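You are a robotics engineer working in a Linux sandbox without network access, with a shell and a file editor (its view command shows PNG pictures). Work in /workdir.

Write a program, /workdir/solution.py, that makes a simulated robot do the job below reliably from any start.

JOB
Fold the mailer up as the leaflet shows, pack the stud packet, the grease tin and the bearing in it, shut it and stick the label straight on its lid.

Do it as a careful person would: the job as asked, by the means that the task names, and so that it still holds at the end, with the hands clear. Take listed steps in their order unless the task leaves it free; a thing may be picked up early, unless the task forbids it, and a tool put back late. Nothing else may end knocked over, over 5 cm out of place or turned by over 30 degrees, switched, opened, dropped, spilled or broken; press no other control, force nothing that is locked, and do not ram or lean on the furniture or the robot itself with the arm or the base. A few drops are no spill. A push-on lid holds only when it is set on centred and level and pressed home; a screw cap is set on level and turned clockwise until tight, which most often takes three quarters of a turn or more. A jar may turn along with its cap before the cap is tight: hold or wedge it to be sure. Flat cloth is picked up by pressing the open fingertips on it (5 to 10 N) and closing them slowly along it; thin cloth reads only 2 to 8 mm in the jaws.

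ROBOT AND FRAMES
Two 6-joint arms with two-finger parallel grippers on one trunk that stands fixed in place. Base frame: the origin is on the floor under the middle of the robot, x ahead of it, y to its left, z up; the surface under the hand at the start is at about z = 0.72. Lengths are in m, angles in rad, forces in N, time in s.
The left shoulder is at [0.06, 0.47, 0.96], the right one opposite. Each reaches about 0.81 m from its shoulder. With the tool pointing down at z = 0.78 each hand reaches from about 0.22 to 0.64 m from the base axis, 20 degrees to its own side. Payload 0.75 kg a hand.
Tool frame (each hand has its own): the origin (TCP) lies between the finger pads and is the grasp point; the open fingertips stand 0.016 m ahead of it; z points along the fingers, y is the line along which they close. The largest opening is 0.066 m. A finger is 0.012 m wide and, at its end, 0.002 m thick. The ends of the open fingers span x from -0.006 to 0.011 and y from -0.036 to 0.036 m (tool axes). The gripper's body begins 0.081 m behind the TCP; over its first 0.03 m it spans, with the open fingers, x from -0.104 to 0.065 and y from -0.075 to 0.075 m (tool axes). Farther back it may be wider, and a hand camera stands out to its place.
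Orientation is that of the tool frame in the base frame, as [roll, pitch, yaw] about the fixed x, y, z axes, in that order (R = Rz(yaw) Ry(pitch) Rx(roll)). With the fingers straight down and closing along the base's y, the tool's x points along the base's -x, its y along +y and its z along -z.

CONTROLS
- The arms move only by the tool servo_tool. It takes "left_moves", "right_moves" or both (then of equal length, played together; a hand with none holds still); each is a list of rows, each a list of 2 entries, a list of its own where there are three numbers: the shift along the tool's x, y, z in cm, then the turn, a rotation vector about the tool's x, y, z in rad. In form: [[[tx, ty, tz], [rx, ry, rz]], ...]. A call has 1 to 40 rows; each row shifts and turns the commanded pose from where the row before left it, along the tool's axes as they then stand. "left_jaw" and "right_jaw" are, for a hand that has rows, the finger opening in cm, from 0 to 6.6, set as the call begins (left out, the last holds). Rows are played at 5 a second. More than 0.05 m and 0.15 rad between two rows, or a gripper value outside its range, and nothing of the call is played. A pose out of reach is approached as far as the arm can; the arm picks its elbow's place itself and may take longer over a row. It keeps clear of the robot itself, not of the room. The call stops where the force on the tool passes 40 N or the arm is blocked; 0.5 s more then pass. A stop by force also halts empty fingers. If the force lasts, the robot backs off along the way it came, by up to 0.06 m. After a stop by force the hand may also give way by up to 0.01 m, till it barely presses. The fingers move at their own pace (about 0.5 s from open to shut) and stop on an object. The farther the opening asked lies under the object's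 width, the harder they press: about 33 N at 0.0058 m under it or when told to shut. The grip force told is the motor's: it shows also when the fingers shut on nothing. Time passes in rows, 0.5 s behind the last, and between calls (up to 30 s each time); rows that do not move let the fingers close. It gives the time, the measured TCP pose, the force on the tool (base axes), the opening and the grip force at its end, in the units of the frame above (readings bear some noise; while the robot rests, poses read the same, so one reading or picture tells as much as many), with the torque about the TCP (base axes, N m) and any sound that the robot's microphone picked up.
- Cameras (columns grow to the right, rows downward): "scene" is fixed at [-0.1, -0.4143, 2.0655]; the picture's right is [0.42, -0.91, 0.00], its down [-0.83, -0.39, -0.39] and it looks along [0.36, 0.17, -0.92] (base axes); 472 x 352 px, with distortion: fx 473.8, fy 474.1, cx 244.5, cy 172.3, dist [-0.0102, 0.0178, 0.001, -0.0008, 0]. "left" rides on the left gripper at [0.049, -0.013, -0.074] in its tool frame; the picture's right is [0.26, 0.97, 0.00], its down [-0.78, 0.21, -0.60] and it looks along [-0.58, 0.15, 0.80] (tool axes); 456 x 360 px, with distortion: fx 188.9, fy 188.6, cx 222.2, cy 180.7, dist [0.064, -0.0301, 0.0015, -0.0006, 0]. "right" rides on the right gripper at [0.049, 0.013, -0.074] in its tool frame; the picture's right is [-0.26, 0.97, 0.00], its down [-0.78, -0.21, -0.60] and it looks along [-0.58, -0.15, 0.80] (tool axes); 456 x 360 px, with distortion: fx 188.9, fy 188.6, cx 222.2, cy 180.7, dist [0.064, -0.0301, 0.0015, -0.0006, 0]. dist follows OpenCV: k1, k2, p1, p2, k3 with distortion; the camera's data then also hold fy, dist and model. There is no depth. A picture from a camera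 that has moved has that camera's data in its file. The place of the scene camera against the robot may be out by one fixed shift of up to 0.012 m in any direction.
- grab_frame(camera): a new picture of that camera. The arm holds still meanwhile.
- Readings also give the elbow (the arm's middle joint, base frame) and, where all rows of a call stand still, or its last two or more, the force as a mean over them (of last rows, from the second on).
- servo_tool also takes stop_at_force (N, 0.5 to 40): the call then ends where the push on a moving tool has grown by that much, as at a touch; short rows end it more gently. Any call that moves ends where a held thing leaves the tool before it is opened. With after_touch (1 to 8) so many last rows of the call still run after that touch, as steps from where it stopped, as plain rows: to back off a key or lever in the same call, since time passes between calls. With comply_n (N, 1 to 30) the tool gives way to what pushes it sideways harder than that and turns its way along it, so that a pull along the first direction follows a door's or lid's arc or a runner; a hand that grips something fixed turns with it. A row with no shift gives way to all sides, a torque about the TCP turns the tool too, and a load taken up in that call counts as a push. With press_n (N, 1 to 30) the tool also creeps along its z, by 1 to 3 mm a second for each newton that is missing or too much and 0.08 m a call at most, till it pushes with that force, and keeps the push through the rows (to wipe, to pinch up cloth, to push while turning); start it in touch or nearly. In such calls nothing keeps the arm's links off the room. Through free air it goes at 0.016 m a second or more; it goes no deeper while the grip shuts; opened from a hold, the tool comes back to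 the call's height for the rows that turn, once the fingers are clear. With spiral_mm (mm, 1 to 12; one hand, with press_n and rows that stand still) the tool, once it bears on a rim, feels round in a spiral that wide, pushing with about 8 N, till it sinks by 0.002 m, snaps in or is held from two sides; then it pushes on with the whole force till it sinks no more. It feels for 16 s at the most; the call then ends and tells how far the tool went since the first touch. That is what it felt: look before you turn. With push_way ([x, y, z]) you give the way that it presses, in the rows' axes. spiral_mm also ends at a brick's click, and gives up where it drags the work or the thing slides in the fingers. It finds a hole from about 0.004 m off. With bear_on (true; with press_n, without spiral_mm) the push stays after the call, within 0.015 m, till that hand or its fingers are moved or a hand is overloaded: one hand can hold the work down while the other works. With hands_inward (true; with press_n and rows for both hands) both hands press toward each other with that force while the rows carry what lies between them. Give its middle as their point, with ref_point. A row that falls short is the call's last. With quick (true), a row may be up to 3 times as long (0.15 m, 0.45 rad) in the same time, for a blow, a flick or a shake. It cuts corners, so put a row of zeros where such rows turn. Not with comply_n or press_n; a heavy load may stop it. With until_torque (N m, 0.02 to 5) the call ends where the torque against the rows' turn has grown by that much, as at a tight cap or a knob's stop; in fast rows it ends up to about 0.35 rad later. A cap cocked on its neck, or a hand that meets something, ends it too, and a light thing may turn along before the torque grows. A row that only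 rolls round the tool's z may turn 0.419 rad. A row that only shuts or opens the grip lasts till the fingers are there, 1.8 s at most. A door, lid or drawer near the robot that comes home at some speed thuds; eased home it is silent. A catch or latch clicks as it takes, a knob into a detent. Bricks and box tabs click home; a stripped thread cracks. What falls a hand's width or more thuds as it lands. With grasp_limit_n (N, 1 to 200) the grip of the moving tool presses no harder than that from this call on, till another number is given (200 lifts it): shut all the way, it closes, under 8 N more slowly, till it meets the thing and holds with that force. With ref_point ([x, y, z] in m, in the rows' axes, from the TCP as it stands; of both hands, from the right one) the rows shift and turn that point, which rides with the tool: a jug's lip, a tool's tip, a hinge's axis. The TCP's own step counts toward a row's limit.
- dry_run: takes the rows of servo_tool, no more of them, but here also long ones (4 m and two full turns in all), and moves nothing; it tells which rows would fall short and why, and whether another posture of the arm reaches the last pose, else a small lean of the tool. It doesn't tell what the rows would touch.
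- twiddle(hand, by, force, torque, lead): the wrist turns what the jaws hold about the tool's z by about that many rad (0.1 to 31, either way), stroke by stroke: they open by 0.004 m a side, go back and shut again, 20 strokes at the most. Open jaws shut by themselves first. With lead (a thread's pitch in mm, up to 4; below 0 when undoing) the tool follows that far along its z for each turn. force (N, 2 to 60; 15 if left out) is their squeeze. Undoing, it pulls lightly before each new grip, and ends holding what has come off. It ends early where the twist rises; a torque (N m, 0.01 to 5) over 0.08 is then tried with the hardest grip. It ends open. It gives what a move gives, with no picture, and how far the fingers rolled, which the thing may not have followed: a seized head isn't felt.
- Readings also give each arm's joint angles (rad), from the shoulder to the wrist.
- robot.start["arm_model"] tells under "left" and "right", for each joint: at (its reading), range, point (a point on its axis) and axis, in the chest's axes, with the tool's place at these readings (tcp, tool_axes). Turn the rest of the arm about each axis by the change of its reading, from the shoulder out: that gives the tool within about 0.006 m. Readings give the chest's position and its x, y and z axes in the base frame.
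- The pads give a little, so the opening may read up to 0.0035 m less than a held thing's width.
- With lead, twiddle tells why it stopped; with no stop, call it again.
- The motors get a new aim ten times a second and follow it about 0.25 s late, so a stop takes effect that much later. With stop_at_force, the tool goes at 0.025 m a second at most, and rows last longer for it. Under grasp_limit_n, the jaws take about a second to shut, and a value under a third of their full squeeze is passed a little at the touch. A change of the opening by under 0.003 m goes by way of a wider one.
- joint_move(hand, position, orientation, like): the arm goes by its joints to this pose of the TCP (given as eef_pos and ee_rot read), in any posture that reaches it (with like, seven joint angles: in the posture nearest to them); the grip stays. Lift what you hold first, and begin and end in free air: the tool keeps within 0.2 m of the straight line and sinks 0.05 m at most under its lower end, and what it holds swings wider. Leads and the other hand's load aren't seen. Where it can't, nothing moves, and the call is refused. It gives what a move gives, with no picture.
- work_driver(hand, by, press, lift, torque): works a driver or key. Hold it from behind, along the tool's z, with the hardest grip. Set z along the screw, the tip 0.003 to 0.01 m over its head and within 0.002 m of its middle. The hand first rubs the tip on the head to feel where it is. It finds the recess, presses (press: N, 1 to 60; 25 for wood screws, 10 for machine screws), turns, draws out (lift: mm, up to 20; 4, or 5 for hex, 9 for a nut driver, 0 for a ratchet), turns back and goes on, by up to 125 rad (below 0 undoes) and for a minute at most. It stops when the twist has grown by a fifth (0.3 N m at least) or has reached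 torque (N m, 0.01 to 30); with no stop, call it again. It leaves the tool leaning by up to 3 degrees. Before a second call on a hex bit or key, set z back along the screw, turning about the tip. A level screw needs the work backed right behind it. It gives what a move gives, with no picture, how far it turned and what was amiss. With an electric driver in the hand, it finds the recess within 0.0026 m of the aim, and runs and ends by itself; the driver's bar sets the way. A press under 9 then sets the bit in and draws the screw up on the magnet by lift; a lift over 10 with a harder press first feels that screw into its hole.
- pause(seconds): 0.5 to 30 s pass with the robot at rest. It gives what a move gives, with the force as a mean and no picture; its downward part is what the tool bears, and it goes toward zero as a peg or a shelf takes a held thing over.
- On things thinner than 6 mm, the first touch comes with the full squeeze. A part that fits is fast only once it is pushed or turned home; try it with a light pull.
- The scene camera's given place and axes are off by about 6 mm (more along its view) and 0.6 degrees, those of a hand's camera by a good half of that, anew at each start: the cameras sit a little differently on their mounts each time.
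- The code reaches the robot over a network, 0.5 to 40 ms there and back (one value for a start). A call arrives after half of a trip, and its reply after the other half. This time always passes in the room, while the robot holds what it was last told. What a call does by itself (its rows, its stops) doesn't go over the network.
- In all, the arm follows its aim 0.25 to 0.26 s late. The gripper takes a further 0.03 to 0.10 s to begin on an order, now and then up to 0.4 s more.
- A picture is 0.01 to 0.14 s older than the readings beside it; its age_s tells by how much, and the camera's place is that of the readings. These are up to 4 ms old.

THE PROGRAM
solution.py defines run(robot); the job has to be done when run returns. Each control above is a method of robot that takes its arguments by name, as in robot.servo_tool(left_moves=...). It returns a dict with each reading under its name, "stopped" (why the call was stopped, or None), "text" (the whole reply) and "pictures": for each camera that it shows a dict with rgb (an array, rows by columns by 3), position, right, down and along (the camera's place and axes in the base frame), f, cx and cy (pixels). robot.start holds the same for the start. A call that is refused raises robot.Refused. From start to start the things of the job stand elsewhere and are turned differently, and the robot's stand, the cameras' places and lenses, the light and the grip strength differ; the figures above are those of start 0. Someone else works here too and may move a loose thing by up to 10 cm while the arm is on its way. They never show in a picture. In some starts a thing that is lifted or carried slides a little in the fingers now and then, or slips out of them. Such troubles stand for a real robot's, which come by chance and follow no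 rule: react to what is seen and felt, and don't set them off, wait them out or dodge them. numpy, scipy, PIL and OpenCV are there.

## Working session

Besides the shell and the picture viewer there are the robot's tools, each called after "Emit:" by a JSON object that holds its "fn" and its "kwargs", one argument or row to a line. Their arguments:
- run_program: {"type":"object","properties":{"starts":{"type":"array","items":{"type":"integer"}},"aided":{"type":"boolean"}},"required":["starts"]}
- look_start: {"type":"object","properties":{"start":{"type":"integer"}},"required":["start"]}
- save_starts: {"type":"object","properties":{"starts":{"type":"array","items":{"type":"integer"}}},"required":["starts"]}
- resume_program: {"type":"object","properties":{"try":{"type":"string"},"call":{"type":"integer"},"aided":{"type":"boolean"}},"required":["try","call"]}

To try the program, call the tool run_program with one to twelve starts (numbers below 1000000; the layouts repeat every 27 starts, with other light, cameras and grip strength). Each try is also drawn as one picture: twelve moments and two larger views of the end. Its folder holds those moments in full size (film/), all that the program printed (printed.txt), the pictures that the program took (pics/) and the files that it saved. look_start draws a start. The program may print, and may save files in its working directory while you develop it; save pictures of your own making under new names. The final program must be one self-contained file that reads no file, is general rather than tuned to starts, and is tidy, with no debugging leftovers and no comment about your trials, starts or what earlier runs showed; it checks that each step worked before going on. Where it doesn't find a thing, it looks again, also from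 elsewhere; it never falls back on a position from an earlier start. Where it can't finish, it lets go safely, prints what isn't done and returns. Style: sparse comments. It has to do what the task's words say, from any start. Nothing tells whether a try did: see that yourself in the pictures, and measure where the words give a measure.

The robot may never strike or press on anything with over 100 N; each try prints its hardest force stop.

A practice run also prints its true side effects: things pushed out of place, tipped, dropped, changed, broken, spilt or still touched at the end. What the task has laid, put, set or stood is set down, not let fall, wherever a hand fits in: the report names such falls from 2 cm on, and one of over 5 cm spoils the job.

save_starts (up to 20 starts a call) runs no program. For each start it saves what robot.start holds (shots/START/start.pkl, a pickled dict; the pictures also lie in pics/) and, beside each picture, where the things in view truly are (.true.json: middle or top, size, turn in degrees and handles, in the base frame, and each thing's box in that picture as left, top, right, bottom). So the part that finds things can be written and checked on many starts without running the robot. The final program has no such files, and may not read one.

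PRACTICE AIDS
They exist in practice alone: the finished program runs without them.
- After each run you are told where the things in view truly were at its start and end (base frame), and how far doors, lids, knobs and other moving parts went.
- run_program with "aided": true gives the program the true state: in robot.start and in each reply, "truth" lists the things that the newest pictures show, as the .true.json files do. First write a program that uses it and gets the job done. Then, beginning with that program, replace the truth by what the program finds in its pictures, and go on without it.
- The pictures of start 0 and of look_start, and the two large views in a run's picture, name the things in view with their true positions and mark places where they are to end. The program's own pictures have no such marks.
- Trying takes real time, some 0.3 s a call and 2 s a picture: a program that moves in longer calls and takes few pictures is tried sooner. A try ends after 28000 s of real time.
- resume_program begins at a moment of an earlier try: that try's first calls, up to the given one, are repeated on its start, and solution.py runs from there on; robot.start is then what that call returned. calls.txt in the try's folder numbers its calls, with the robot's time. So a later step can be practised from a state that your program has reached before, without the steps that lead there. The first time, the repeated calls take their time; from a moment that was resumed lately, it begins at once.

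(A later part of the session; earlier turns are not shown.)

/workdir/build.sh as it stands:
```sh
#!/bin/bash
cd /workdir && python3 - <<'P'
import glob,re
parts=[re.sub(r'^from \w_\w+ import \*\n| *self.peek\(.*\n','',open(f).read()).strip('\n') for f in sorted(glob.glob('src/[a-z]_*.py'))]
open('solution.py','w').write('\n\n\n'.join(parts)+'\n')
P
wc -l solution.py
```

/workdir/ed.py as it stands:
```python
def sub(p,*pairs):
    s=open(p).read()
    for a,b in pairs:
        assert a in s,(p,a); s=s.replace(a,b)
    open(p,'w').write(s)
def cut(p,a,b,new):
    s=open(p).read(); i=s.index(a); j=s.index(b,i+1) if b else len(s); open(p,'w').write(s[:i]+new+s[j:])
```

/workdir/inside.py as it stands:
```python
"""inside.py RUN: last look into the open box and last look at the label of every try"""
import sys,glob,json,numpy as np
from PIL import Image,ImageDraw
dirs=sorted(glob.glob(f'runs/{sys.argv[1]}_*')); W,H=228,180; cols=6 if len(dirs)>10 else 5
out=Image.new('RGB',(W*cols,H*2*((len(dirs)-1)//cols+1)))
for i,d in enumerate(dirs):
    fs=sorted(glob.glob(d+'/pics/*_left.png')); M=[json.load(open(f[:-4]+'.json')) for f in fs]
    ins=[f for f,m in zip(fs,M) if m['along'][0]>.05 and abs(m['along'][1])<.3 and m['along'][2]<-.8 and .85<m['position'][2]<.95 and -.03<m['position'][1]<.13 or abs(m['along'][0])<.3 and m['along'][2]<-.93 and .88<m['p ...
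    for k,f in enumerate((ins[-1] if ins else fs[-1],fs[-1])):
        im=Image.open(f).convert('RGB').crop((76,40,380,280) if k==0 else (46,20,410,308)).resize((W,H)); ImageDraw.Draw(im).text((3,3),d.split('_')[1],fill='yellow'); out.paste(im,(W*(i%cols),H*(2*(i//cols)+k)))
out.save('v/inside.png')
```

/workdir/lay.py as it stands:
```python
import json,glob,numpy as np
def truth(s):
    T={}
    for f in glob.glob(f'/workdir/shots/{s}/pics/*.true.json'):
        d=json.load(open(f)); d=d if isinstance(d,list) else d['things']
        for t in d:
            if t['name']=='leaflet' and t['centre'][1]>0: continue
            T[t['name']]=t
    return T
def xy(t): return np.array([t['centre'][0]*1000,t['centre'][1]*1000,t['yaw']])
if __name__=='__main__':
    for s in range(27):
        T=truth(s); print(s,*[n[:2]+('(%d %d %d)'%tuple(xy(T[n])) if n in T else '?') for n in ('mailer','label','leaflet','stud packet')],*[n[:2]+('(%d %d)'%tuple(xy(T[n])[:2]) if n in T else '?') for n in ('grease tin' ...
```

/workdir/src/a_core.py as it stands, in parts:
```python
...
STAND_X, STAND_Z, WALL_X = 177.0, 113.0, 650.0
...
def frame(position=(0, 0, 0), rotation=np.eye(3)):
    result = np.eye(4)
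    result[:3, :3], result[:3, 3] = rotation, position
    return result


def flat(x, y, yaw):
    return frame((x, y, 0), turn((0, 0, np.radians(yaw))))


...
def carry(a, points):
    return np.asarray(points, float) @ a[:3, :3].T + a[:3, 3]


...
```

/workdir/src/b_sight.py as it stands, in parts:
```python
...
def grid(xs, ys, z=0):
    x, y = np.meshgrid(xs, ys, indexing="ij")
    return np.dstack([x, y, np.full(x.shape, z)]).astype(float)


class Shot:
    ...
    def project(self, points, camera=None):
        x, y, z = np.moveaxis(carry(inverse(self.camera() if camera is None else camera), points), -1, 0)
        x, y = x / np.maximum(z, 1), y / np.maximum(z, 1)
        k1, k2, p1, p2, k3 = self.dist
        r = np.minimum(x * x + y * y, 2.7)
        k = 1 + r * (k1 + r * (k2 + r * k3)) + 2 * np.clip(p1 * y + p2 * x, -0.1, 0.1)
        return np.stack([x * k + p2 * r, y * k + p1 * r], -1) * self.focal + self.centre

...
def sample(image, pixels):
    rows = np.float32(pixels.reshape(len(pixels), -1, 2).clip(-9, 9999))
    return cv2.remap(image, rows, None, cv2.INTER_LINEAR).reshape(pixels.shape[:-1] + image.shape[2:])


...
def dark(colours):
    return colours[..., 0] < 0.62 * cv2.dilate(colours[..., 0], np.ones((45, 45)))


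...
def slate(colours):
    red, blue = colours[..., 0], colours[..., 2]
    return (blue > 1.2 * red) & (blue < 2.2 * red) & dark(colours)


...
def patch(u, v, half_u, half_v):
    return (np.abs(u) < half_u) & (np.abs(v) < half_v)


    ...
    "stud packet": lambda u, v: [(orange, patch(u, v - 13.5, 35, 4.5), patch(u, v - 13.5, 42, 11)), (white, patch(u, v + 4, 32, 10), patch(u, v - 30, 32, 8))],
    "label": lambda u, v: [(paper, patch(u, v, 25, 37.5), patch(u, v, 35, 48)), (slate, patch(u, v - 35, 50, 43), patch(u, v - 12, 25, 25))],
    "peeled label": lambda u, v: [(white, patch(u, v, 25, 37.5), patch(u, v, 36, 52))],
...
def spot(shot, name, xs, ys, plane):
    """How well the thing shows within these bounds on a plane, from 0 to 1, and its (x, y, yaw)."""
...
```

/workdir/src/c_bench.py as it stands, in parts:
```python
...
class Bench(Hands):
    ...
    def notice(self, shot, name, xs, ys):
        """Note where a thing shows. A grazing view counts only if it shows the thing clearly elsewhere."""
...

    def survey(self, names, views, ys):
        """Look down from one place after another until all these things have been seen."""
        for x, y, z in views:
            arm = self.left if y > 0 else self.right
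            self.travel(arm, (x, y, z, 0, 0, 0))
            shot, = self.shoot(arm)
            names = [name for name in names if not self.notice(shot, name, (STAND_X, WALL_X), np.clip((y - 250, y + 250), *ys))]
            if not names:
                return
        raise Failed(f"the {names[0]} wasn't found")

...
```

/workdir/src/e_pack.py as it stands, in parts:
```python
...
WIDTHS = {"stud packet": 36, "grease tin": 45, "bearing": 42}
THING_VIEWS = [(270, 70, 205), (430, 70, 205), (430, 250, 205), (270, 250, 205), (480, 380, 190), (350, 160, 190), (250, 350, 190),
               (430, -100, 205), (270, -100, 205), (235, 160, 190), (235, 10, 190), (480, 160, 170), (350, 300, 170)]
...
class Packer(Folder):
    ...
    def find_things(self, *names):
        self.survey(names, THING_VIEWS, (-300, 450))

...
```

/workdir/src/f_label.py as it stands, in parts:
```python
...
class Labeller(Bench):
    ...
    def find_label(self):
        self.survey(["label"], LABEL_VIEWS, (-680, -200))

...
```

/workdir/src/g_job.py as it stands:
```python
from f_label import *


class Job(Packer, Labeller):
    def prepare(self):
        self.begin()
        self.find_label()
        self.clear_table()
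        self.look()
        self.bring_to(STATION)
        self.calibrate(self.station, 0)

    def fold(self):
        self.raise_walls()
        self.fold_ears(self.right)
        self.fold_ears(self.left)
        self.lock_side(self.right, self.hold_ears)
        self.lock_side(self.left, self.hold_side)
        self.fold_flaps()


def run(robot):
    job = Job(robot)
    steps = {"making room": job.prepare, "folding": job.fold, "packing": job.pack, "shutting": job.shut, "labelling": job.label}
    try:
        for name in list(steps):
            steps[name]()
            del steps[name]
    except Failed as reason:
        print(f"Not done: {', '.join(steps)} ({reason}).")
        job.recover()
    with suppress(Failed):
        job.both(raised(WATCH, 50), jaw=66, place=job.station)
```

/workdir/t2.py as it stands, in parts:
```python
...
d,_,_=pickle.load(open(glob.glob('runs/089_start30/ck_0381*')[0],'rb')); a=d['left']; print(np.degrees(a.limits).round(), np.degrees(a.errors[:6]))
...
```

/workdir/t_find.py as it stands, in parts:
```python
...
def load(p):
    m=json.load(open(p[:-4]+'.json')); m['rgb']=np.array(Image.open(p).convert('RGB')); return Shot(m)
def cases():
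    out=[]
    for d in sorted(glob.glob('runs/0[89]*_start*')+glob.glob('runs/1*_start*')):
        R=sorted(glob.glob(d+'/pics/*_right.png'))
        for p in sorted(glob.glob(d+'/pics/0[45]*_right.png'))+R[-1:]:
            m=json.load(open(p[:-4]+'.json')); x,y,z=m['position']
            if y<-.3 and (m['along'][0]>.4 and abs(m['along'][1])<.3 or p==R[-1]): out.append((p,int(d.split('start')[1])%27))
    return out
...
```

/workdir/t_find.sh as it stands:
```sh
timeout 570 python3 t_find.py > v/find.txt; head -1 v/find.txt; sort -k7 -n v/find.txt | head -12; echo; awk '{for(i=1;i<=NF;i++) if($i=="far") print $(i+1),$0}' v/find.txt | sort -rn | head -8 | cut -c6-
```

```bash
cd /workdir && python3 - <<'P'
from ed import *
sub('src/b_sight.py',('patch(u, v, 35, 48)), (slate,','patch(u, v + 20, 75, 70)), (slate,'))
sub('t_find.py',("runs/0[89]*_start*","runs/0[89][0-9]_start*"),("        R=sorted","        if d[5:8]<'085': continue\n        R=sorted"))
P
bash t_find.sh
```

```text
78
78
089_start34/047 L7 y-491 best 0.61 true 0.61 [ 316. -327. -102.] far 0.58 [ 554. -212. -174.]
089_start34/044 L7 y-393 best 0.66 true 0.66 [ 332. -339. -102.] far 0.65 [ 522. -604. -180.]
095_start61/044 L7 y-393 best 0.68 true 0.68 [ 337. -340. -108.] far 0.63 [ 528. -606. -180.]
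087_start36/044 L9 y-391 best 0.75 true 0.73 [ 379. -492.  -90.] far 0.60 [ 475. -407. -180.]
085_start7//044 L7 y-394 best 0.74 true 0.74 [ 340. -338. -108.] far 0.63 [ 528. -599. -180.]
090_start43/044 L16 y-393 best 0.82 true 0.81 [ 374. -532.  -84.] far 0.51 [ 650. -326. -162.]
085_start16/044 L16 y-393 best 0.82 true 0.82 [ 375. -533.  -84.] far 0.49 [ 650. -338. -162.]
085_start9//044 L9 y-392 best 0.84 true 0.82 [ 382. -502.  -90.] far 0.60 [ 474. -412. -180.]
085_start9//044 L9 y-392 best 0.84 true 0.82 [ 382. -502.  -90.] far 0.60 [ 474. -412. -180.]
089_start43/044 L16 y-393 best 0.82 true 0.82 [ 374. -533.  -84.] far 0.50 [ 650. -328. -162.]
089_start43/044 L16 y-393 best 0.82 true 0.82 [ 374. -533.  -84.] far 0.50 [ 650. -328. -162.]

089_start34/044 L7 y-393 best 0.66 true 0.66 [ 332. -339. -102.] far 0.65 [ 522. -604. -180.]
095_start61/044 L7 y-393 best 0.68 true 0.68 [ 337. -340. -108.] far 0.63 [ 528. -606. -180.]
090_start37/044 L10 y-387 best 0.85 true 0.85 [ 315. -474.  -84.] far 0.63 [ 538. -626. -144.]
085_start7//044 L7 y-394 best 0.74 true 0.74 [ 340. -338. -108.] far 0.63 [ 528. -599. -180.]
090_start52/044 L25 y-389 best 0.84 true 0.84 [ 392. -446.  -72.] far 0.62 [ 492. -353. -186.]
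090_start38/044 L11 y-389 best 0.84 true 0.85 [ 302. -468. -114.] far 0.62 [ 554. -604. -180.]
087_start27/044 L0 y-388 best 0.85 true 0.85 [ 336. -426. -114.] far 0.62 [ 562. -612. -138.]
095_start70/648 L16 y-494 best 0.84 true 0.84 [ 363. -509.  -84.] far 0.61 [ 646. -652. -114.]
```

```bash
cd /workdir && cat > t_find3.py <<'P'
from t_find import *
R=[]
for p,k in cases():
    s=load(p); t=lay.xy(lay.truth(k)['label']); sc,pl=spot(s,'label',t[0]+np.array((-35,35)),t[1]+np.array((-35,35)),frame(75*Z))
    fe=sample(s.rgb,s.project(carry(flat(*pl),grid(np.arange(-35,36,3),np.arange(45,70,3),75)))).reshape(-1,3)
    la=sample(s.rgb,s.project(carry(flat(*pl),grid(np.arange(-22,23,3),np.arange(-33,33,3),75)))).reshape(-1,3)
    fi=np.r_[s.rgb[125:150,325:370].reshape(-1,3),s.rgb[190:215,70:130].reshape(-1,3)]
    R.append((np.median(fe[:,0]),np.median(fe[:,2]/fe[:,0]),np.percentile(la[:,0],80),np.median(fi[:,0]),np.percentile(fi[:,0],80),np.median(fi[:,2]/fi[:,0])))
np.set_printoptions(precision=2,suppress=True); print(np.percentile(R,(0,5,50,95,100),axis=0))
P
python3 t_find3.py
```

```text
[[0.16 1.26 1.09 0.16 0.17 1.  ]
 [0.32 1.36 1.23 0.17 0.19 1.06]
 [0.4  1.41 1.43 0.21 0.28 1.18]
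 [0.45 1.46 1.61 0.3  0.95 1.28]
 [0.46 1.47 1.62 0.77 1.09 1.32]]
```

```bash
cd /workdir && python3 - <<'P'
from ed import *
sub('src/b_sight.py',('(blue > 1.2 * red) & (blue < 2.2 * red) & dark(colours)','(blue > 1.1 * red + 0.06) & (blue < 1.9 * red) & dark(colours)'))
P
bash t_find.sh
```

```text
78
78
089_start34/047 L7 y-491 best 0.48 true 0.39 [ 316. -327. -102.] far 0.48 [ 528. -576. -132.]
089_start34/044 L7 y-393 best 0.64 true 0.65 [ 337. -342. -114.] far 0.55 [ 535. -606. -108.]
095_start61/044 L7 y-393 best 0.66 true 0.66 [ 337. -340. -108.] far 0.55 [ 541. -610. -102.]
087_start36/044 L9 y-391 best 0.74 true 0.71 [ 378. -492.  -84.] far 0.55 [ 475. -407. -180.]
085_start7//044 L7 y-394 best 0.72 true 0.72 [ 340. -338. -108.] far 0.55 [ 541. -604. -108.]
089_start44/044 L17 y-388 best 0.75 true 0.75 [ 311. -512. -108.] far 0.56 [ 560. -602.  -66.]
085_start9//044 L9 y-392 best 0.78 true 0.76 [ 382. -500.  -90.] far 0.56 [ 649. -624.  -90.]
085_start9//044 L9 y-392 best 0.78 true 0.76 [ 382. -500.  -90.] far 0.56 [ 649. -624.  -90.]
095_start70/044 L16 y-394 best 0.80 true 0.80 [ 375. -528.  -78.] far 0.49 [ 650. -680.  -12.]
085_start16/044 L16 y-393 best 0.81 true 0.81 [ 375. -533.  -84.] far 0.48 [ 650. -338. -162.]
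087_start45/726 L18 y-427 best 0.81 true 0.81 [ 234. -448. -102.] far 0.43 [ 650. -312.  -78.]

095_start69/650 L15 y-482 best 0.83 true 0.82 [ 287. -488.  -84.] far 0.59 [ 590. -612.  -48.]
095_start56/652 L2 y-491 best 0.85 true 0.84 [ 408. -496.  -84.] far 0.59 [ 626. -617.  -54.]
085_start19/044 L19 y-394 best 0.83 true 0.83 [ 380. -382. -126.] far 0.59 [ 626. -652.  -60.]
095_start64/667 L10 y-469 best 0.84 true 0.84 [ 326. -478.  -90.] far 0.58 [ 572. -647. -102.]
095_start57/044 L3 y-395 best 0.84 true 0.84 [ 257. -506. -108.] far 0.58 [ 575. -630.  -60.]
090_start29/044 L2 y-389 best 0.85 true 0.85 [ 416. -490.  -84.] far 0.57 [ 630. -620.  -54.]
089_start30/044 L3 y-393 best 0.84 true 0.84 [ 250. -501. -108.] far 0.57 [ 562. -626.  -60.]
095_start69/044 L15 y-398 best 0.83 true 0.83 [ 294. -498.  -84.] far 0.56 [ 575. -626. -102.]
```

```bash
cd /workdir && python3 - <<'P'
from ed import *
sub('src/c_bench.py',('def survey(self, names, views, ys):','def survey(self, names, views, xs, ys):'),('self.notice(shot, name, (STAND_X, WALL_X), np.clip','self.notice(shot, name, xs, np.clip'))
sub('src/e_pack.py',('self.survey(names, THING_VIEWS, (-300, 450))','self.survey(names, THING_VIEWS, (STAND_X, WALL_X), (-300, 450))'))
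sub('src/f_label.py',('LABEL_VIEWS, (-680, -200))','LABEL_VIEWS, (STAND_X, 490), (-680, -200))'))
P
grep -n "survey" src/*.py fake.py dry.py | cut -c1-120; grep -E "L7 " v/find.txt
cat > t_things.py <<'P'
from t_find import *
def C():
    out=[]
    for d in sorted(glob.glob('runs/08[579]_start*')+glob.glob('runs/09[05]_start*')+glob.glob('runs/09[6-9]_start*')):
        for p in sorted(glob.glob(d+'/pics/0[45]*_left.png')):
            m=json.load(open(p[:-4]+'.json'))
            if int(p[-12:-9])>43 and m['position'][2]>.99 and m['along'][0]>.4 and abs(m['along'][1])<.3: out.append((p,int(d.split('start')[1])%27))
    return out
def one(c):
    p,k=c; s=load(p); y=s.given[1,3]; R=[]; ys=np.clip((y-250,y+250),-300,450)
    for n in WIDTHS:
        if n not in lay.truth(k): continue
        t=lay.xy(lay.truth(k)[n]); b=spot(s,n,t[0]+np.array((-45,45)),t[1]+np.array((-45,45)),frame(17*Z)); far=(0,np.zeros(3))
        for xs,yy in (((STAND_X,t[0]-80),ys),((t[0]+80,WALL_X),ys),((t[0]-80,t[0]+80),(ys[0],t[1]-80)),((t[0]-80,t[0]+80),(t[1]+80,ys[1]))):
            if xs[1]-xs[0]>3 and yy[1]-yy[0]>3: far=max(far,spot(s,n,xs,yy,frame(17*Z)),key=lambda a:a[0])
        R.append((n,p[5:16]+p[-13:-9],b[0],far[0],far[1].round(),t.round()))
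    return R
if __name__=='__main__':
    R=sum(Pool(2).map(one,C()),[])
    for n in WIDTHS:
        r=[x for x in R if x[0]==n]; print(n,len(r),'true',np.percentile([x[2] for x in r],(10,30,50,90)).round(2))
        for x in sorted(r,key=lambda x:-x[3])[:4]: print('  ',x[1],f'{x[2]:.2f} far {x[3]:.2f}',x[4],x[5])
P
timeout 570 python3 t_things.py
```

```text
src/c_bench.py:137:    def survey(self, names, views, xs, ys):
src/e_pack.py:126:        self.survey(names, THING_VIEWS, (STAND_X, WALL_X), (-300, 450))
src/f_label.py:24:        self.survey(["label"], LABEL_VIEWS, (STAND_X, 490), (-680, -200))
085_start7//044 L7 y-394 best 0.72 true 0.72 [ 340. -338. -108.] far 0.55 [ 541. -604. -108.]
089_start34/044 L7 y-393 best 0.64 true 0.65 [ 337. -342. -114.] far 0.55 [ 535. -606. -108.]
089_start34/047 L7 y-491 best 0.48 true 0.39 [ 316. -327. -102.] far 0.48 [ 528. -576. -132.]
089_start34/051 L7 y-323 best 0.85 true 0.84 [ 342. -340. -102.] far 0.51 [ 469. -305. -246.]
095_start61/044 L7 y-393 best 0.66 true 0.66 [ 337. -340. -108.] far 0.55 [ 541. -610. -102.]
stud packet 75 true [0.42 0.81 0.87 0.92]
   090_start31/048 0.81 far 0.30 [548. 235.  16.] [468. 229.  14.]
   095_start58/048 0.82 far 0.25 [548. 236.  16.] [468. 229.  14.]
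   089_start28/048 0.92 far 0.13 [357. 202. 272.] [329. 122.  27.]
   089_start44/048 0.90 far 0.12 [370.  30.   0.] [451.  27.  17.]
grease tin 75 true [0.29 0.73 0.89 0.99]
   095_start69/048 0.91 far 0.06 [291. 121.   0.] [415.  85.  38.]
   085_start19/055 0.98 far 0.00 [412.  85.   0.] [416. 288. 113.]
   085_start6//052 0.99 far 0.00 [491.   2.   0.] [499. 242. 135.]
   095_start66/048 0.95 far 0.00 [340. -58.   0.] [351. 119. -58.]
bearing 75 true [0.53 0.77 0.9  0.99]
   090_start40/048 0.98 far 0.53 [308. 289.   0.] [482. 184.  22.]
   089_start44/052 0.80 far 0.50 [426.  23.   0.] [ 361.  221. -126.]
   090_start46/048 0.98 far 0.47 [300. 186.   0.] [429.  97. 108.]
   095_start55/048 0.83 far 0.46 [362. 149.   0.] [527.  51. 105.]
```

```bash
cd /workdir && python3 inside.py 095; ./build.sh; python3 -m pyflakes solution.py 2>/dev/null; cat runs/095_*/printed.txt
```

```text
1735 solution.py
Not done: labelling (the label isn't on the lid).
```

View /workdir/v/inside.png

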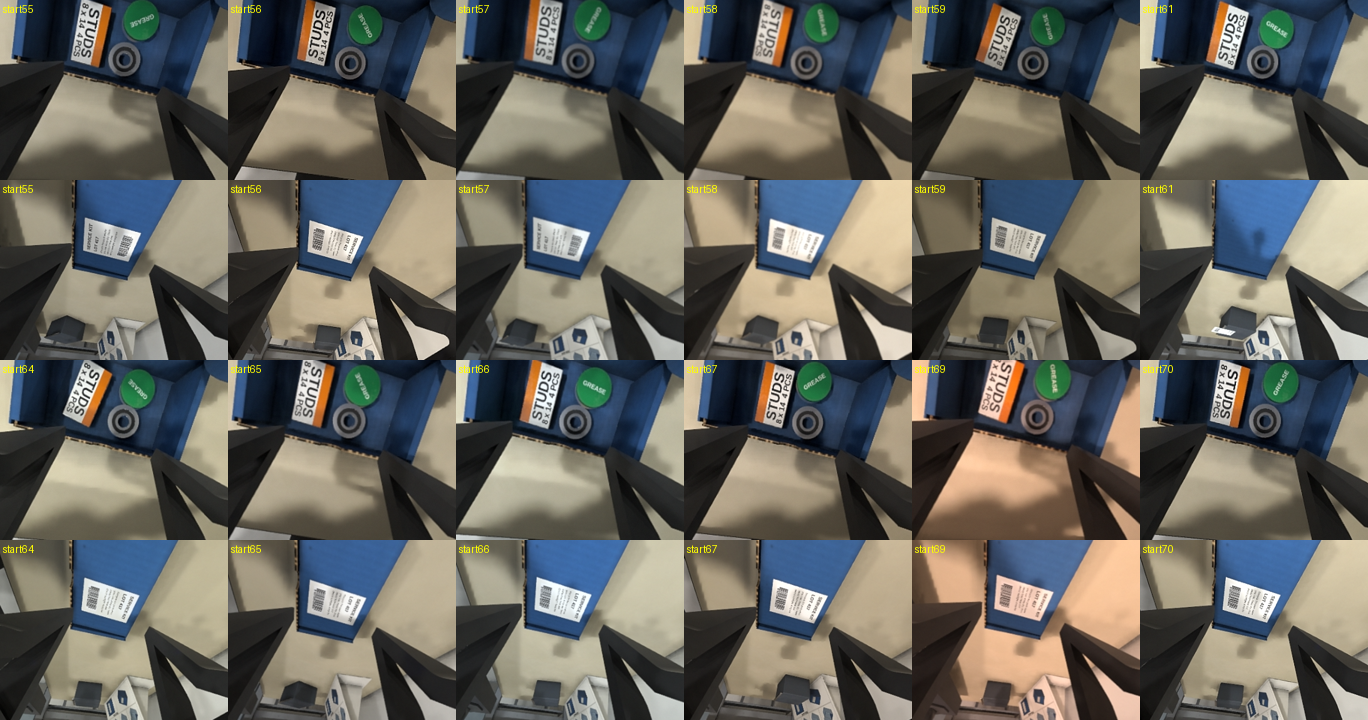

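Emit:
{"fn": "run_program", "kwargs": {
  "starts": [88,63,94,71,73,74,77,79,60,75,72,80]
}}

```text
start 88: the program ran to its end; ended at 1258 s after 690 calls; force stops 0; side effects: none; picture: runs/096_start88/film.png
truly, at the start (base frame, m): mailer middle [0.261, -0.042, 0.721], turned -78.0 degrees; stud packet middle [0.451, 0.242, 0.728], turned 135.0 degrees; mailer inside top [0.265, -0.041, 0.723], turned -78.0 degrees; grease tin middle [0.336, 0.195, 0.728], turned -89.0 degrees; bearing middle [0.57, 0.168, 0.728], turned -55.0 degrees; label middle [0.351, -0.337, 0.795], turned -102.0 degrees; mailer left lid wing middle [0.399, 0.089, 0.721], turned to 0.0 degrees (shut 90.0, open 0.0); mailer left back ear middle [0.317, 0.08, 0.721], turned to 0.0 degrees (shut 90.0, open 0.0); mailer left inner wall middle [0.222, 0.14, 0.721], turned to -0.0 degrees (shut 90.0, open 0.0); mailer left outer wall middle [0.236, 0.074, 0.721], turned to -0.0 degrees (shut 90.0, open 0.0); mailer lid middle [0.42, -0.008, 0.721], turned to -0.0 degrees (shut 90.0, open 0.0); mailer back wall middle [0.341, -0.025, 0.721], turned to -0.0 degrees (shut 90.0, open 0.0); mailer tuck flap middle [0.495, 0.008, 0.721], turned to -0.0 degrees (shut 90.0, open 0.0); mailer right outer wall middle [0.286, -0.158, 0.721], turned to -0.0 degrees (shut 90.0, open 0.0); mailer right back ear middle [0.362, -0.13, 0.721], turned to 0.0 degrees (shut 90.0, open 0.0); mailer right wall top middle [0.293, -0.192, 0.721], turned to -0.0 degrees (shut 90.0, open 0.0)
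truly, at the end (base frame, m): label middle [0.349, 0.047, 0.782], turned -89.0 degrees; mailer right wall top middle [0.349, -0.018, 0.783], turned to 89.3 degrees (shut 90.0, open 0.0); mailer left wall top middle [0.343, 0.152, 0.783], turned to 88.4 degrees (shut 90.0, open 0.0); mailer right outer wall middle [0.349, -0.022, 0.752], turned to 89.5 degrees (shut 90.0, open 0.0); mailer right lid wing middle [0.35, -0.009, 0.758], turned to 93.5 degrees (shut 90.0, open 0.0); mailer right inner wall middle [0.349, -0.015, 0.753], turned to 90.0 degrees (shut 90.0, open 0.0); mailer left inner wall middle [0.344, 0.148, 0.753], turned to 90.9 degrees (shut 90.0, open 0.0); mailer lid middle [0.347, 0.067, 0.78], turned to 91.6 degrees (shut 90.0, open 0.0); mailer back wall middle [0.397, 0.068, 0.752], turned to 91.1 degrees (shut 90.0, open 0.0); mailer tuck flap middle [0.297, 0.065, 0.751], turned to 88.0 degrees (shut 90.0, open 0.0); mailer front wall middle [0.294, 0.065, 0.752], turned to 88.6 degrees (shut 90.0, open 0.0); label feeder middle [0.395, -0.346, 0.757], turned -103.0 degrees; spacer bush middle [0.308, 0.55, 0.731], turned -90.0 degrees; punch plate middle [0.208, 0.56, 0.746], turned -90.0 degrees; leaflet middle [0.56, -0.48, 0.863], turned -90.0 degrees; spacer bush middle [0.308, 0.62, 0.731], turned -90.0 degrees
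truly, parts that move: mailer left lid wing turns from 90 (shut) to 0 (open) degrees: 0 at the start, -15.4 to 172 on the way, 93.5 at the end; mailer left back ear turns from 90 (shut) to 0 (open) degrees: 0 at the start, -4.1 to 159.8 on the way, 89.5 at the end; mailer left inner wall turns from 90 (shut) to 0 (open) degrees: -0 at the start, -0 to 110.6 on the way, 90.9 at the end; mailer left outer wall turns from 90 (shut) to 0 (open) degrees: -0 at the start, -0.3 to 90.7 on the way, 89.5 at the end; mailer lid turns from 90 (shut) to 0 (open) degrees: -0 at the start, -2.9 to 91.6 on the way, 91.6 at the end; mailer back wall turns from 90 (shut) to 0 (open) degrees: -0 at the start, -0 to 91.3 on the way, 91.1 at the end; mailer tuck flap turns from 90 (shut) to 0 (open) degrees: -0 at the start, -0 to 121.7 on the way, 88 at the end; mailer right outer wall turns from 90 (shut) to 0 (open) degrees: -0 at the start, -3.6 to 90.4 on the way, 89.5 at the end

start 63: the program ran to its end; ended at 1271 s after 688 calls; force stops 1, the hardest at 40 N; side effects: none; picture: runs/096_start63/film.png
truly, at the start (base frame, m): mailer middle [0.283, -0.18, 0.721], turned -84.0 degrees; stud packet middle [0.425, 0.023, 0.728], turned -99.0 degrees; mailer inside top [0.287, -0.18, 0.723], turned -84.0 degrees; grease tin middle [0.339, 0.132, 0.728], turned 145.0 degrees; bearing middle [0.504, 0.061, 0.728], turned 37.0 degrees; label middle [0.357, -0.501, 0.795], turned -96.0 degrees; label feeder middle [0.402, -0.505, 0.757], turned -96.0 degrees; mailer right lid wing middle [0.455, -0.263, 0.721], turned to 0.0 degrees (shut 90.0, open 0.0); mailer right back ear middle [0.374, -0.279, 0.721], turned to 0.0 degrees (shut 90.0, open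 0.0); leaflet middle [0.569, -0.597, 0.863], turned -88.0 degrees; mailer right inner wall middle [0.302, -0.365, 0.721], turned to -0.0 degrees (shut 90.0, open 0.0); mailer left inner wall middle [0.265, 0.005, 0.721], turned to -0.0 degrees (shut 90.0, open 0.0); mailer right wall top middle [0.298, -0.332, 0.721], turned to -0.0 degrees (shut 90.0, open 0.0); mailer left wall top middle [0.268, -0.028, 0.721], turned to -0.0 degrees (shut 90.0, open 0.0); mailer right outer wall middle [0.295, -0.298, 0.721], turned to -0.0 degrees (shut 90.0, open 0.0); mailer left outer wall middle [0.272, -0.062, 0.721], turned to -0.0 degrees (shut 90.0, open 0.0)
truly, at the end (base frame, m): label middle [0.35, 0.031, 0.782], turned -85.0 degrees; mailer right wall top middle [0.356, -0.034, 0.783], turned to 90.0 degrees (shut 90.0, open 0.0); staking punch middle [0.393, 0.336, 0.757], turned -90.0 degrees; mailer left wall top middle [0.341, 0.136, 0.782], turned to 90.7 degrees (shut 90.0, open 0.0); mailer right outer wall middle [0.356, -0.037, 0.752], turned to 89.6 degrees (shut 90.0, open 0.0); mailer right lid wing middle [0.356, -0.024, 0.758], turned to 94.6 degrees (shut 90.0, open 0.0); mailer right inner wall middle [0.356, -0.03, 0.753], turned to 89.3 degrees (shut 90.0, open 0.0); staking punch middle [0.393, 0.382, 0.757], turned -90.0 degrees; mailer left inner wall middle [0.341, 0.132, 0.753], turned to 88.6 degrees (shut 90.0, open 0.0); mailer lid middle [0.349, 0.051, 0.78], turned to 91.4 degrees (shut 90.0, open 0.0); mailer back wall middle [0.399, 0.056, 0.752], turned to 91.3 degrees (shut 90.0, open 0.0); spacer bush middle [0.308, 0.4, 0.731], turned -90.0 degrees; mailer tuck flap middle [0.3, 0.047, 0.751], turned to 88.2 degrees (shut 90.0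, open 0.0); mailer front wall middle [0.296, 0.046, 0.752], turned to 88.9 degrees (shut 90.0, open 0.0); spacer bush middle [0.308, 0.47, 0.731], turned -90.0 degrees; punch plate middle [0.208, 0.41, 0.746], turned -90.0 degrees
truly, parts that move: mailer right lid wing turns from 90 (shut) to 0 (open) degrees: 0 at the start, -5 to 172 on the way, 94.6 at the end; mailer right back ear turns from 90 (shut) to 0 (open) degrees: 0 at the start, -4.7 to 156.3 on the way, 89.5 at the end; mailer right inner wall turns from 90 (shut) to 0 (open) degrees: -0 at the start, -0 to 106.8 on the way, 89.3 at the end; mailer left inner wall turns from 90 (shut) to 0 (open) degrees: -0 at the start, -0 to 110.5 on the way, 88.6 at the end; mailer right wall top turns from 90 (shut) to 0 (open) degrees: -0 at the start, -1.2 to 98.4 on the way, 90 at the end; mailer left wall top turns from 90 (shut) to 0 (open) degrees: -0 at the start, -0.5 to 94 on the way, 90.7 at the end; mailer right outer wall turns from 90 (shut) to 0 (open) degrees: -0 at the start, -3.8 to 90.4 on the way, 89.6 at the end; mailer left outer wall turns from 90 (shut) to 0 (open) degrees: -0 at the start, -0.1 to 90.5 on the way, 89.5 at the end

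start 94: the program ran to its end; ended at 1207 s after 653 calls; force stops 0; side effects: none; picture: runs/096_start94/film.png
truly, at the start (base frame, m): mailer middle [0.292, -0.054, 0.721], turned -95.0 degrees; stud packet middle [0.295, 0.303, 0.728], turned 55.0 degrees; mailer inside top [0.296, -0.054, 0.723], turned -95.0 degrees; grease tin middle [0.346, 0.212, 0.728], turned 116.0 degrees; bearing middle [0.482, 0.184, 0.728], turned 22.0 degrees; label middle [0.421, -0.383, 0.795], turned -94.0 degrees; mailer back wall middle [0.373, -0.061, 0.721], turned to -0.0 degrees (shut 90.0, open 0.0); mailer right back ear middle [0.362, -0.168, 0.721], turned to 0.0 degrees (shut 90.0, open 0.0); mailer right outer wall middle [0.281, -0.172, 0.721], turned to -0.0 degrees (shut 90.0, open 0.0); mailer lid middle [0.453, -0.068, 0.721], turned to -0.0 degrees (shut 90.0, open 0.0); mailer right wall top middle [0.278, -0.206, 0.721], turned to -0.0 degrees (shut 90.0, open 0.0); mailer right lid wing middle [0.445, -0.167, 0.721], turned to 0.0 degrees (shut 90.0, open 0.0); staking punch middle [0.443, 0.486, 0.757], turned -90.0 degrees; mailer front wall middle [0.21, -0.047, 0.721], turned to 0.0 degrees (shut 90.0, open 0.0); mailer right front ear middle [0.202, -0.154, 0.721], turned to -0.0 degrees (shut 90.0, open 0.0); mailer right inner wall middle [0.275, -0.239, 0.721], turned to -0.0 degrees (shut 90.0, open 0.0)
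truly, at the end (base frame, m): label middle [0.35, 0.029, 0.782], turned -86.0 degrees; mailer right wall top middle [0.354, -0.037, 0.782], turned to 94.5 degrees (shut 90.0, open 0.0); mailer left wall top middle [0.341, 0.133, 0.783], turned to 90.1 degrees (shut 90.0, open 0.0); mailer right outer wall middle [0.354, -0.041, 0.752], turned to 89.6 degrees (shut 90.0, open 0.0); mailer right lid wing middle [0.354, -0.028, 0.758], turned to 93.7 degrees (shut 90.0, open 0.0); mailer right inner wall middle [0.353, -0.033, 0.752], turned to 84.9 degrees (shut 90.0, open 0.0); mailer left lid wing middle [0.343, 0.123, 0.758], turned to 94.6 degrees (shut 90.0, open 0.0); mailer left inner wall middle [0.341, 0.129, 0.753], turned to 89.2 degrees (shut 90.0, open 0.0); mailer lid middle [0.347, 0.048, 0.78], turned to 91.4 degrees (shut 90.0, open 0.0); mailer back wall middle [0.398, 0.052, 0.752], turned to 91.2 degrees (shut 90.0, open 0.0); mailer tuck flap middle [0.298, 0.044, 0.751], turned to 88.2 degrees (shut 90.0, open 0.0); mailer front wall middle [0.295, 0.044, 0.752], turned to 89.1 degrees (shut 90.0, open 0.0); staking punch middle [0.443, 0.486, 0.757], turned -90.0 degrees; label feeder middle [0.466, -0.385, 0.757], turned -94.0 degrees; spacer bush middle [0.358, 0.55, 0.731], turned -90.0 degrees; punch plate middle [0.258, 0.56, 0.746], turned -90.0 degrees
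truly, parts that move: mailer back wall turns from 90 (shut) to 0 (open) degrees: -0 at the start, -0.1 to 91.3 on the way, 91.2 at the end; mailer right back ear turns from 90 (shut) to 0 (open) degrees: 0 at the start, -3.5 to 161.1 on the way, 89.5 at the end; mailer right outer wall turns from 90 (shut) to 0 (open) degrees: -0 at the start, -5.3 to 90.5 on the way, 89.6 at the end; mailer lid turns from 90 (shut) to 0 (open) degrees: -0 at the start, -3 to 91.5 on the way, 91.4 at the end; mailer right wall top turns from 90 (shut) to 0 (open) degrees: -0 at the start, -0.6 to 97.9 on the way, 94.5 at the end; mailer right lid wing turns from 90 (shut) to 0 (open) degrees: 0 at the start, -8.2 to 172 on the way, 93.7 at the end; mailer front wall turns from 90 (shut) to 0 (open) degrees: 0 at the start, 0 to 139.4 on the way, 89.1 at the end; mailer right front ear turns from 90 (shut) to 0 (open) degrees: -0 at the start, -9.4 to 172 on the way, 89.6 at the end

start 71: the program ran to its end; ended at 1224 s after 663 calls; force stops 0; side effects: none; picture: runs/096_start71/film.png
truly, at the start (base frame, m): mailer middle [0.369, -0.2, 0.721], turned -89.0 degrees; stud packet middle [0.451, 0.027, 0.728], turned 17.0 degrees; mailer inside top [0.373, -0.2, 0.723], turned -89.0 degrees; grease tin middle [0.234, 0.06, 0.728], turned -100.0 degrees; bearing middle [0.361, 0.221, 0.728], turned -126.0 degrees; label middle [0.313, -0.519, 0.795], turned -108.0 degrees; mailer left inner wall middle [0.366, -0.014, 0.721], turned to -0.0 degrees (shut 90.0, open 0.0); mailer left wall top middle [0.367, -0.047, 0.721], turned to -0.0 degrees (shut 90.0, open 0.0); mailer left outer wall middle [0.367, -0.081, 0.721], turned to -0.0 degrees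 (shut 90.0, open 0.0); mailer left front ear middle [0.287, -0.094, 0.721], turned to -0.0 degrees (shut 90.0, open 0.0); mailer right wall top middle [0.372, -0.353, 0.721], turned to -0.0 degrees (shut 90.0, open 0.0); mailer right inner wall middle [0.373, -0.386, 0.721], turned to -0.0 degrees (shut 90.0, open 0.0); mailer left back ear middle [0.448, -0.091, 0.721], turned to 0.0 degrees (shut 90.0, open 0.0); mailer right outer wall middle [0.372, -0.319, 0.721], turned to -0.0 degrees (shut 90.0, open 0.0); mailer right back ear middle [0.452, -0.306, 0.721], turned to 0.0 degrees (shut 90.0, open 0.0); label feeder middle [0.357, -0.533, 0.757], turned -108.0 degrees
truly, at the end (base frame, m): label middle [0.347, 0.028, 0.782], turned -87.0 degrees; mailer right wall top middle [0.349, -0.037, 0.783], turned to 89.5 degrees (shut 90.0, open 0.0); mailer left wall top middle [0.341, 0.134, 0.782], turned to 91.0 degrees (shut 90.0, open 0.0); mailer right outer wall middle [0.35, -0.04, 0.752], turned to 89.5 degrees (shut 90.0, open 0.0); mailer right lid wing middle [0.35, -0.027, 0.758], turned to 94.5 degrees (shut 90.0, open 0.0); mailer right inner wall middle [0.349, -0.033, 0.753], turned to 89.8 degrees (shut 90.0, open 0.0); staking punch middle [0.393, 0.386, 0.757], turned -90.0 degrees; mailer left outer wall middle [0.341, 0.137, 0.752], turned to 89.5 degrees (shut 90.0, open 0.0); mailer left lid wing middle [0.343, 0.124, 0.758], turned to 93.4 degrees (shut 90.0, open 0.0); mailer left inner wall middle [0.342, 0.13, 0.753], turned to 88.3 degrees (shut 90.0, open 0.0); mailer lid middle [0.346, 0.048, 0.78], turned to 91.4 degrees (shut 90.0, open 0.0); staking punch middle [0.393, 0.432, 0.757], turned -90.0 degrees; mailer back wall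 middle [0.396, 0.051, 0.752], turned to 91.2 degrees (shut 90.0, open 0.0); mailer tuck flap middle [0.296, 0.046, 0.751], turned to 88.1 degrees (shut 90.0, open 0.0); mailer front wall middle [0.293, 0.046, 0.752], turned to 88.4 degrees (shut 90.0, open 0.0); staking punch middle [0.393, 0.478, 0.757], turned -90.0 degrees
truly, parts that move: mailer left inner wall turns from 90 (shut) to 0 (open) degrees: -0 at the start, -0 to 108.1 on the way, 88.3 at the end; mailer left wall top turns from 90 (shut) to 0 (open) degrees: -0 at the start, -0.7 to 95.4 on the way, 91 at the end; mailer left outer wall turns from 90 (shut) to 0 (open) degrees: -0 at the start, -0.3 to 90.9 on the way, 89.5 at the end; mailer left front ear turns from 90 (shut) to 0 (open) degrees: -0 at the start, -10.5 to 172 on the way, 89.4 at the end; mailer right wall top turns from 90 (shut) to 0 (open) degrees: -0 at the start, -1 to 95.7 on the way, 89.5 at the end; mailer right inner wall turns from 90 (shut) to 0 (open) degrees: -0 at the start, -0 to 110.4 on the way, 89.8 at the end; mailer left back ear turns from 90 (shut) to 0 (open) degrees: 0 at the start, -4.5 to 163.1 on the way, 89.5 at the end; mailer right outer wall turns from 90 (shut) to 0 (open) degrees: -0 at the start, -4.4 to 90.5 on the way, 89.5 at the end

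start 73: the program ran to its end; ended at 1324 s after 733 calls; force stops 0; side effects: none; picture: runs/096_start73/film.png
truly, at the start (base frame, m): mailer middle [0.261, -0.099, 0.721], turned -85.0 degrees; stud packet middle [0.309, 0.208, 0.728], turned 60.0 degrees; mailer inside top [0.265, -0.099, 0.723], turned -85.0 degrees; grease tin middle [0.416, 0.288, 0.728], turned 113.0 degrees; bearing middle [0.429, 0.097, 0.728], turned 108.0 degrees; label middle [0.381, -0.372, 0.795], turned -126.0 degrees; mailer right back ear middle [0.35, -0.2, 0.721], turned to 0.0 degrees (shut 90.0, open 0.0); mailer right lid wing middle [0.431, -0.186, 0.721], turned to 0.0 degrees (shut 90.0, open 0.0); mailer right outer wall middle [0.27, -0.218, 0.721], turned to -0.0 degrees (shut 90.0, open 0.0); mailer right wall top middle [0.273, -0.252, 0.721], turned to -0.0 degrees (shut 90.0, open 0.0); mailer back wall middle [0.343, -0.093, 0.721], turned to -0.0 degrees (shut 90.0, open 0.0); mailer right inner wall middle [0.276, -0.284, 0.721], turned to -0.0 degrees (shut 90.0, open 0.0); mailer lid middle [0.423, -0.086, 0.721], turned to -0.0 degrees (shut 90.0, open 0.0); label feeder middle [0.418, -0.399, 0.757], turned -126.0 degrees; mailer right front ear middle [0.189, -0.213, 0.721], turned to -0.0 degrees (shut 90.0, open 0.0); mailer tuck flap middle [0.499, -0.08, 0.721], turned to -0.0 degrees (shut 90.0, open 0.0)
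truly, at the end (base frame, m): label middle [0.344, 0.023, 0.782], turned -83.0 degrees; mailer right wall top middle [0.351, -0.042, 0.782], turned to 94.5 degrees (shut 90.0, open 0.0); mailer left wall top middle [0.332, 0.128, 0.782], turned to 90.8 degrees (shut 90.0, open 0.0); mailer right outer wall middle [0.352, -0.045, 0.752], turned to 89.6 degrees (shut 90.0, open 0.0); mailer right lid wing middle [0.352, -0.032, 0.758], turned to 94.2 degrees (shut 90.0, open 0.0); mailer right inner wall middle [0.351, -0.038, 0.752], turned to 84.8 degrees (shut 90.0, open 0.0); mailer left lid wing middle [0.334, 0.118, 0.758], turned to 94.5 degrees (shut 90.0, open 0.0); mailer left inner wall middle [0.332, 0.124, 0.753], turned to 88.5 degrees (shut 90.0, open 0.0); mailer lid middle [0.342, 0.043, 0.78], turned to 91.4 degrees (shut 90.0, open 0.0); mailer back wall middle [0.392, 0.049, 0.752], turned to 91.2 degrees (shut 90.0, open 0.0); mailer tuck flap middle [0.293, 0.037, 0.751], turned to 88.2 degrees (shut 90.0, open 0.0); mailer front wall middle [0.29, 0.037, 0.752], turned to 89.1 degrees (shut 90.0, open 0.0); label feeder middle [0.418, -0.398, 0.757], turned -127.0 degrees; spacer bush middle [0.358, 0.5, 0.731], turned -90.0 degrees; punch plate middle [0.258, 0.51, 0.746], turned -90.0 degrees; spacer bush middle [0.358, 0.57, 0.731], turned -90.0 degrees
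truly, parts that move: mailer right back ear turns from 90 (shut) to 0 (open) degrees: 0 at the start, -4.7 to 155.7 on the way, 89.5 at the end; mailer right lid wing turns from 90 (shut) to 0 (open) degrees: 0 at the start, -6.2 to 172 on the way, 94.2 at the end; mailer right outer wall turns from 90 (shut) to 0 (open) degrees: -0 at the start, -4.7 to 90.5 on the way, 89.6 at the end; mailer right wall top turns from 90 (shut) to 0 (open) degrees: -0 at the start, -0.5 to 98.4 on the way, 94.5 at the end; mailer back wall turns from 90 (shut) to 0 (open) degrees: -0 at the start, -0 to 91.3 on the way, 91.2 at the end; mailer right inner wall turns from 90 (shut) to 0 (open) degrees: -0 at the start, -0 to 106.8 on the way, 84.8 at the end; mailer lid turns from 90 (shut) to 0 (open) degrees: -0 at the start, -2.9 to 91.5 on the way, 91.4 at the end; mailer right front ear turns from 90 (shut) to 0 (open) degrees: -0 at the start, -12.1 to 172 on the way, 89.5 at the end

start 74: the program ran to its end; ended at 1209 s after 673 calls; force stops 0; side effects: none; picture: runs/096_start74/film.png
truly, at the start (base frame, m): mailer middle [0.312, -0.093, 0.721], turned -106.0 degrees; stud packet middle [0.539, 0.233, 0.728], turned 145.0 degrees; mailer inside top [0.315, -0.094, 0.723], turned -106.0 degrees; grease tin middle [0.222, 0.139, 0.728], turned 31.0 degrees; bearing middle [0.398, 0.243, 0.728], turned -99.0 degrees; label middle [0.38, -0.383, 0.795], turned -105.0 degrees; mailer back wall middle [0.391, -0.116, 0.721], turned to -0.0 degrees (shut 90.0, open 0.0); mailer right outer wall middle [0.279, -0.208, 0.721], turned to -0.0 degrees (shut 90.0, open 0.0); mailer right back ear middle [0.36, -0.219, 0.721], turned to 0.0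 degrees (shut 90.0, open 0.0); mailer right wall top middle [0.27, -0.24, 0.721], turned to -0.0 degrees (shut 90.0, open 0.0); mailer front wall middle [0.233, -0.071, 0.721], turned to 0.0 degrees (shut 90.0, open 0.0); mailer right front ear middle [0.205, -0.175, 0.721], turned to -0.0 degrees (shut 90.0, open 0.0); mailer lid middle [0.468, -0.138, 0.721], turned to -0.0 degrees (shut 90.0, open 0.0); mailer right inner wall middle [0.261, -0.272, 0.721], turned to -0.0 degrees (shut 90.0, open 0.0); mailer right lid wing middle [0.441, -0.233, 0.721], turned to 0.0 degrees (shut 90.0, open 0.0); mailer left back ear middle [0.419, -0.012, 0.721], turned to 0.0 degrees (shut 90.0, open 0.0)
truly, at the end (base frame, m): label middle [0.349, 0.032, 0.782], turned -87.0 degrees; mailer right wall top middle [0.351, -0.033, 0.783], turned to 87.2 degrees (shut 90.0, open 0.0); mailer left wall top middle [0.341, 0.137, 0.783], turned to 87.5 degrees (shut 90.0, open 0.0); mailer right outer wall middle [0.351, -0.036, 0.752], turned to 89.6 degrees (shut 90.0, open 0.0); mailer right lid wing middle [0.352, -0.023, 0.758], turned to 93.3 degrees (shut 90.0, open 0.0); mailer right inner wall middle [0.351, -0.029, 0.753], turned to 92.1 degrees (shut 90.0, open 0.0); mailer left inner wall middle [0.342, 0.133, 0.753], turned to 91.8 degrees (shut 90.0, open 0.0); mailer lid middle [0.346, 0.052, 0.78], turned to 91.4 degrees (shut 90.0, open 0.0); mailer back wall middle [0.397, 0.055, 0.752], turned to 91.2 degrees (shut 90.0, open 0.0); mailer tuck flap middle [0.297, 0.049, 0.751], turned to 88.1 degrees (shut 90.0, open 0.0); mailer front wall middle [0.294, 0.049, 0.752], turned to 88.6 degrees (shut 90.0, open 0.0); label feeder middle [0.424, -0.395, 0.757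], turned -106.0 degrees; spacer bush middle [0.358, 0.5, 0.731], turned -90.0 degrees; punch plate middle [0.258, 0.51, 0.746], turned -90.0 degrees; spacer bush middle [0.358, 0.57, 0.731], turned -90.0 degrees; leaflet middle [0.617, -0.499, 0.863], turned -88.0 degrees
truly, parts that move: mailer back wall turns from 90 (shut) to 0 (open) degrees: -0 at the start, -0 to 91.3 on the way, 91.2 at the end; mailer right outer wall turns from 90 (shut) to 0 (open) degrees: -0 at the start, -4.4 to 90.5 on the way, 89.6 at the end; mailer right back ear turns from 90 (shut) to 0 (open) degrees: 0 at the start, -3.6 to 162.9 on the way, 89.6 at the end; mailer right wall top turns from 90 (shut) to 0 (open) degrees: -0 at the start, -0.9 to 98.5 on the way, 87.2 at the end; mailer front wall turns from 90 (shut) to 0 (open) degrees: 0 at the start, 0 to 138.7 on the way, 88.6 at the end; mailer right front ear turns from 90 (shut) to 0 (open) degrees: -0 at the start, -8 to 172 on the way, 89.7 at the end; mailer lid turns from 90 (shut) to 0 (open) degrees: -0 at the start, -2.9 to 91.4 on the way, 91.4 at the end; mailer right inner wall turns from 90 (shut) to 0 (open) degrees: -0 at the start, -0 to 111.7 on the way, 92.1 at the end

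start 77: the program ran to its end; ended at 1221 s after 665 calls; force stops 0; side effects: none; picture: runs/096_start77/film.png
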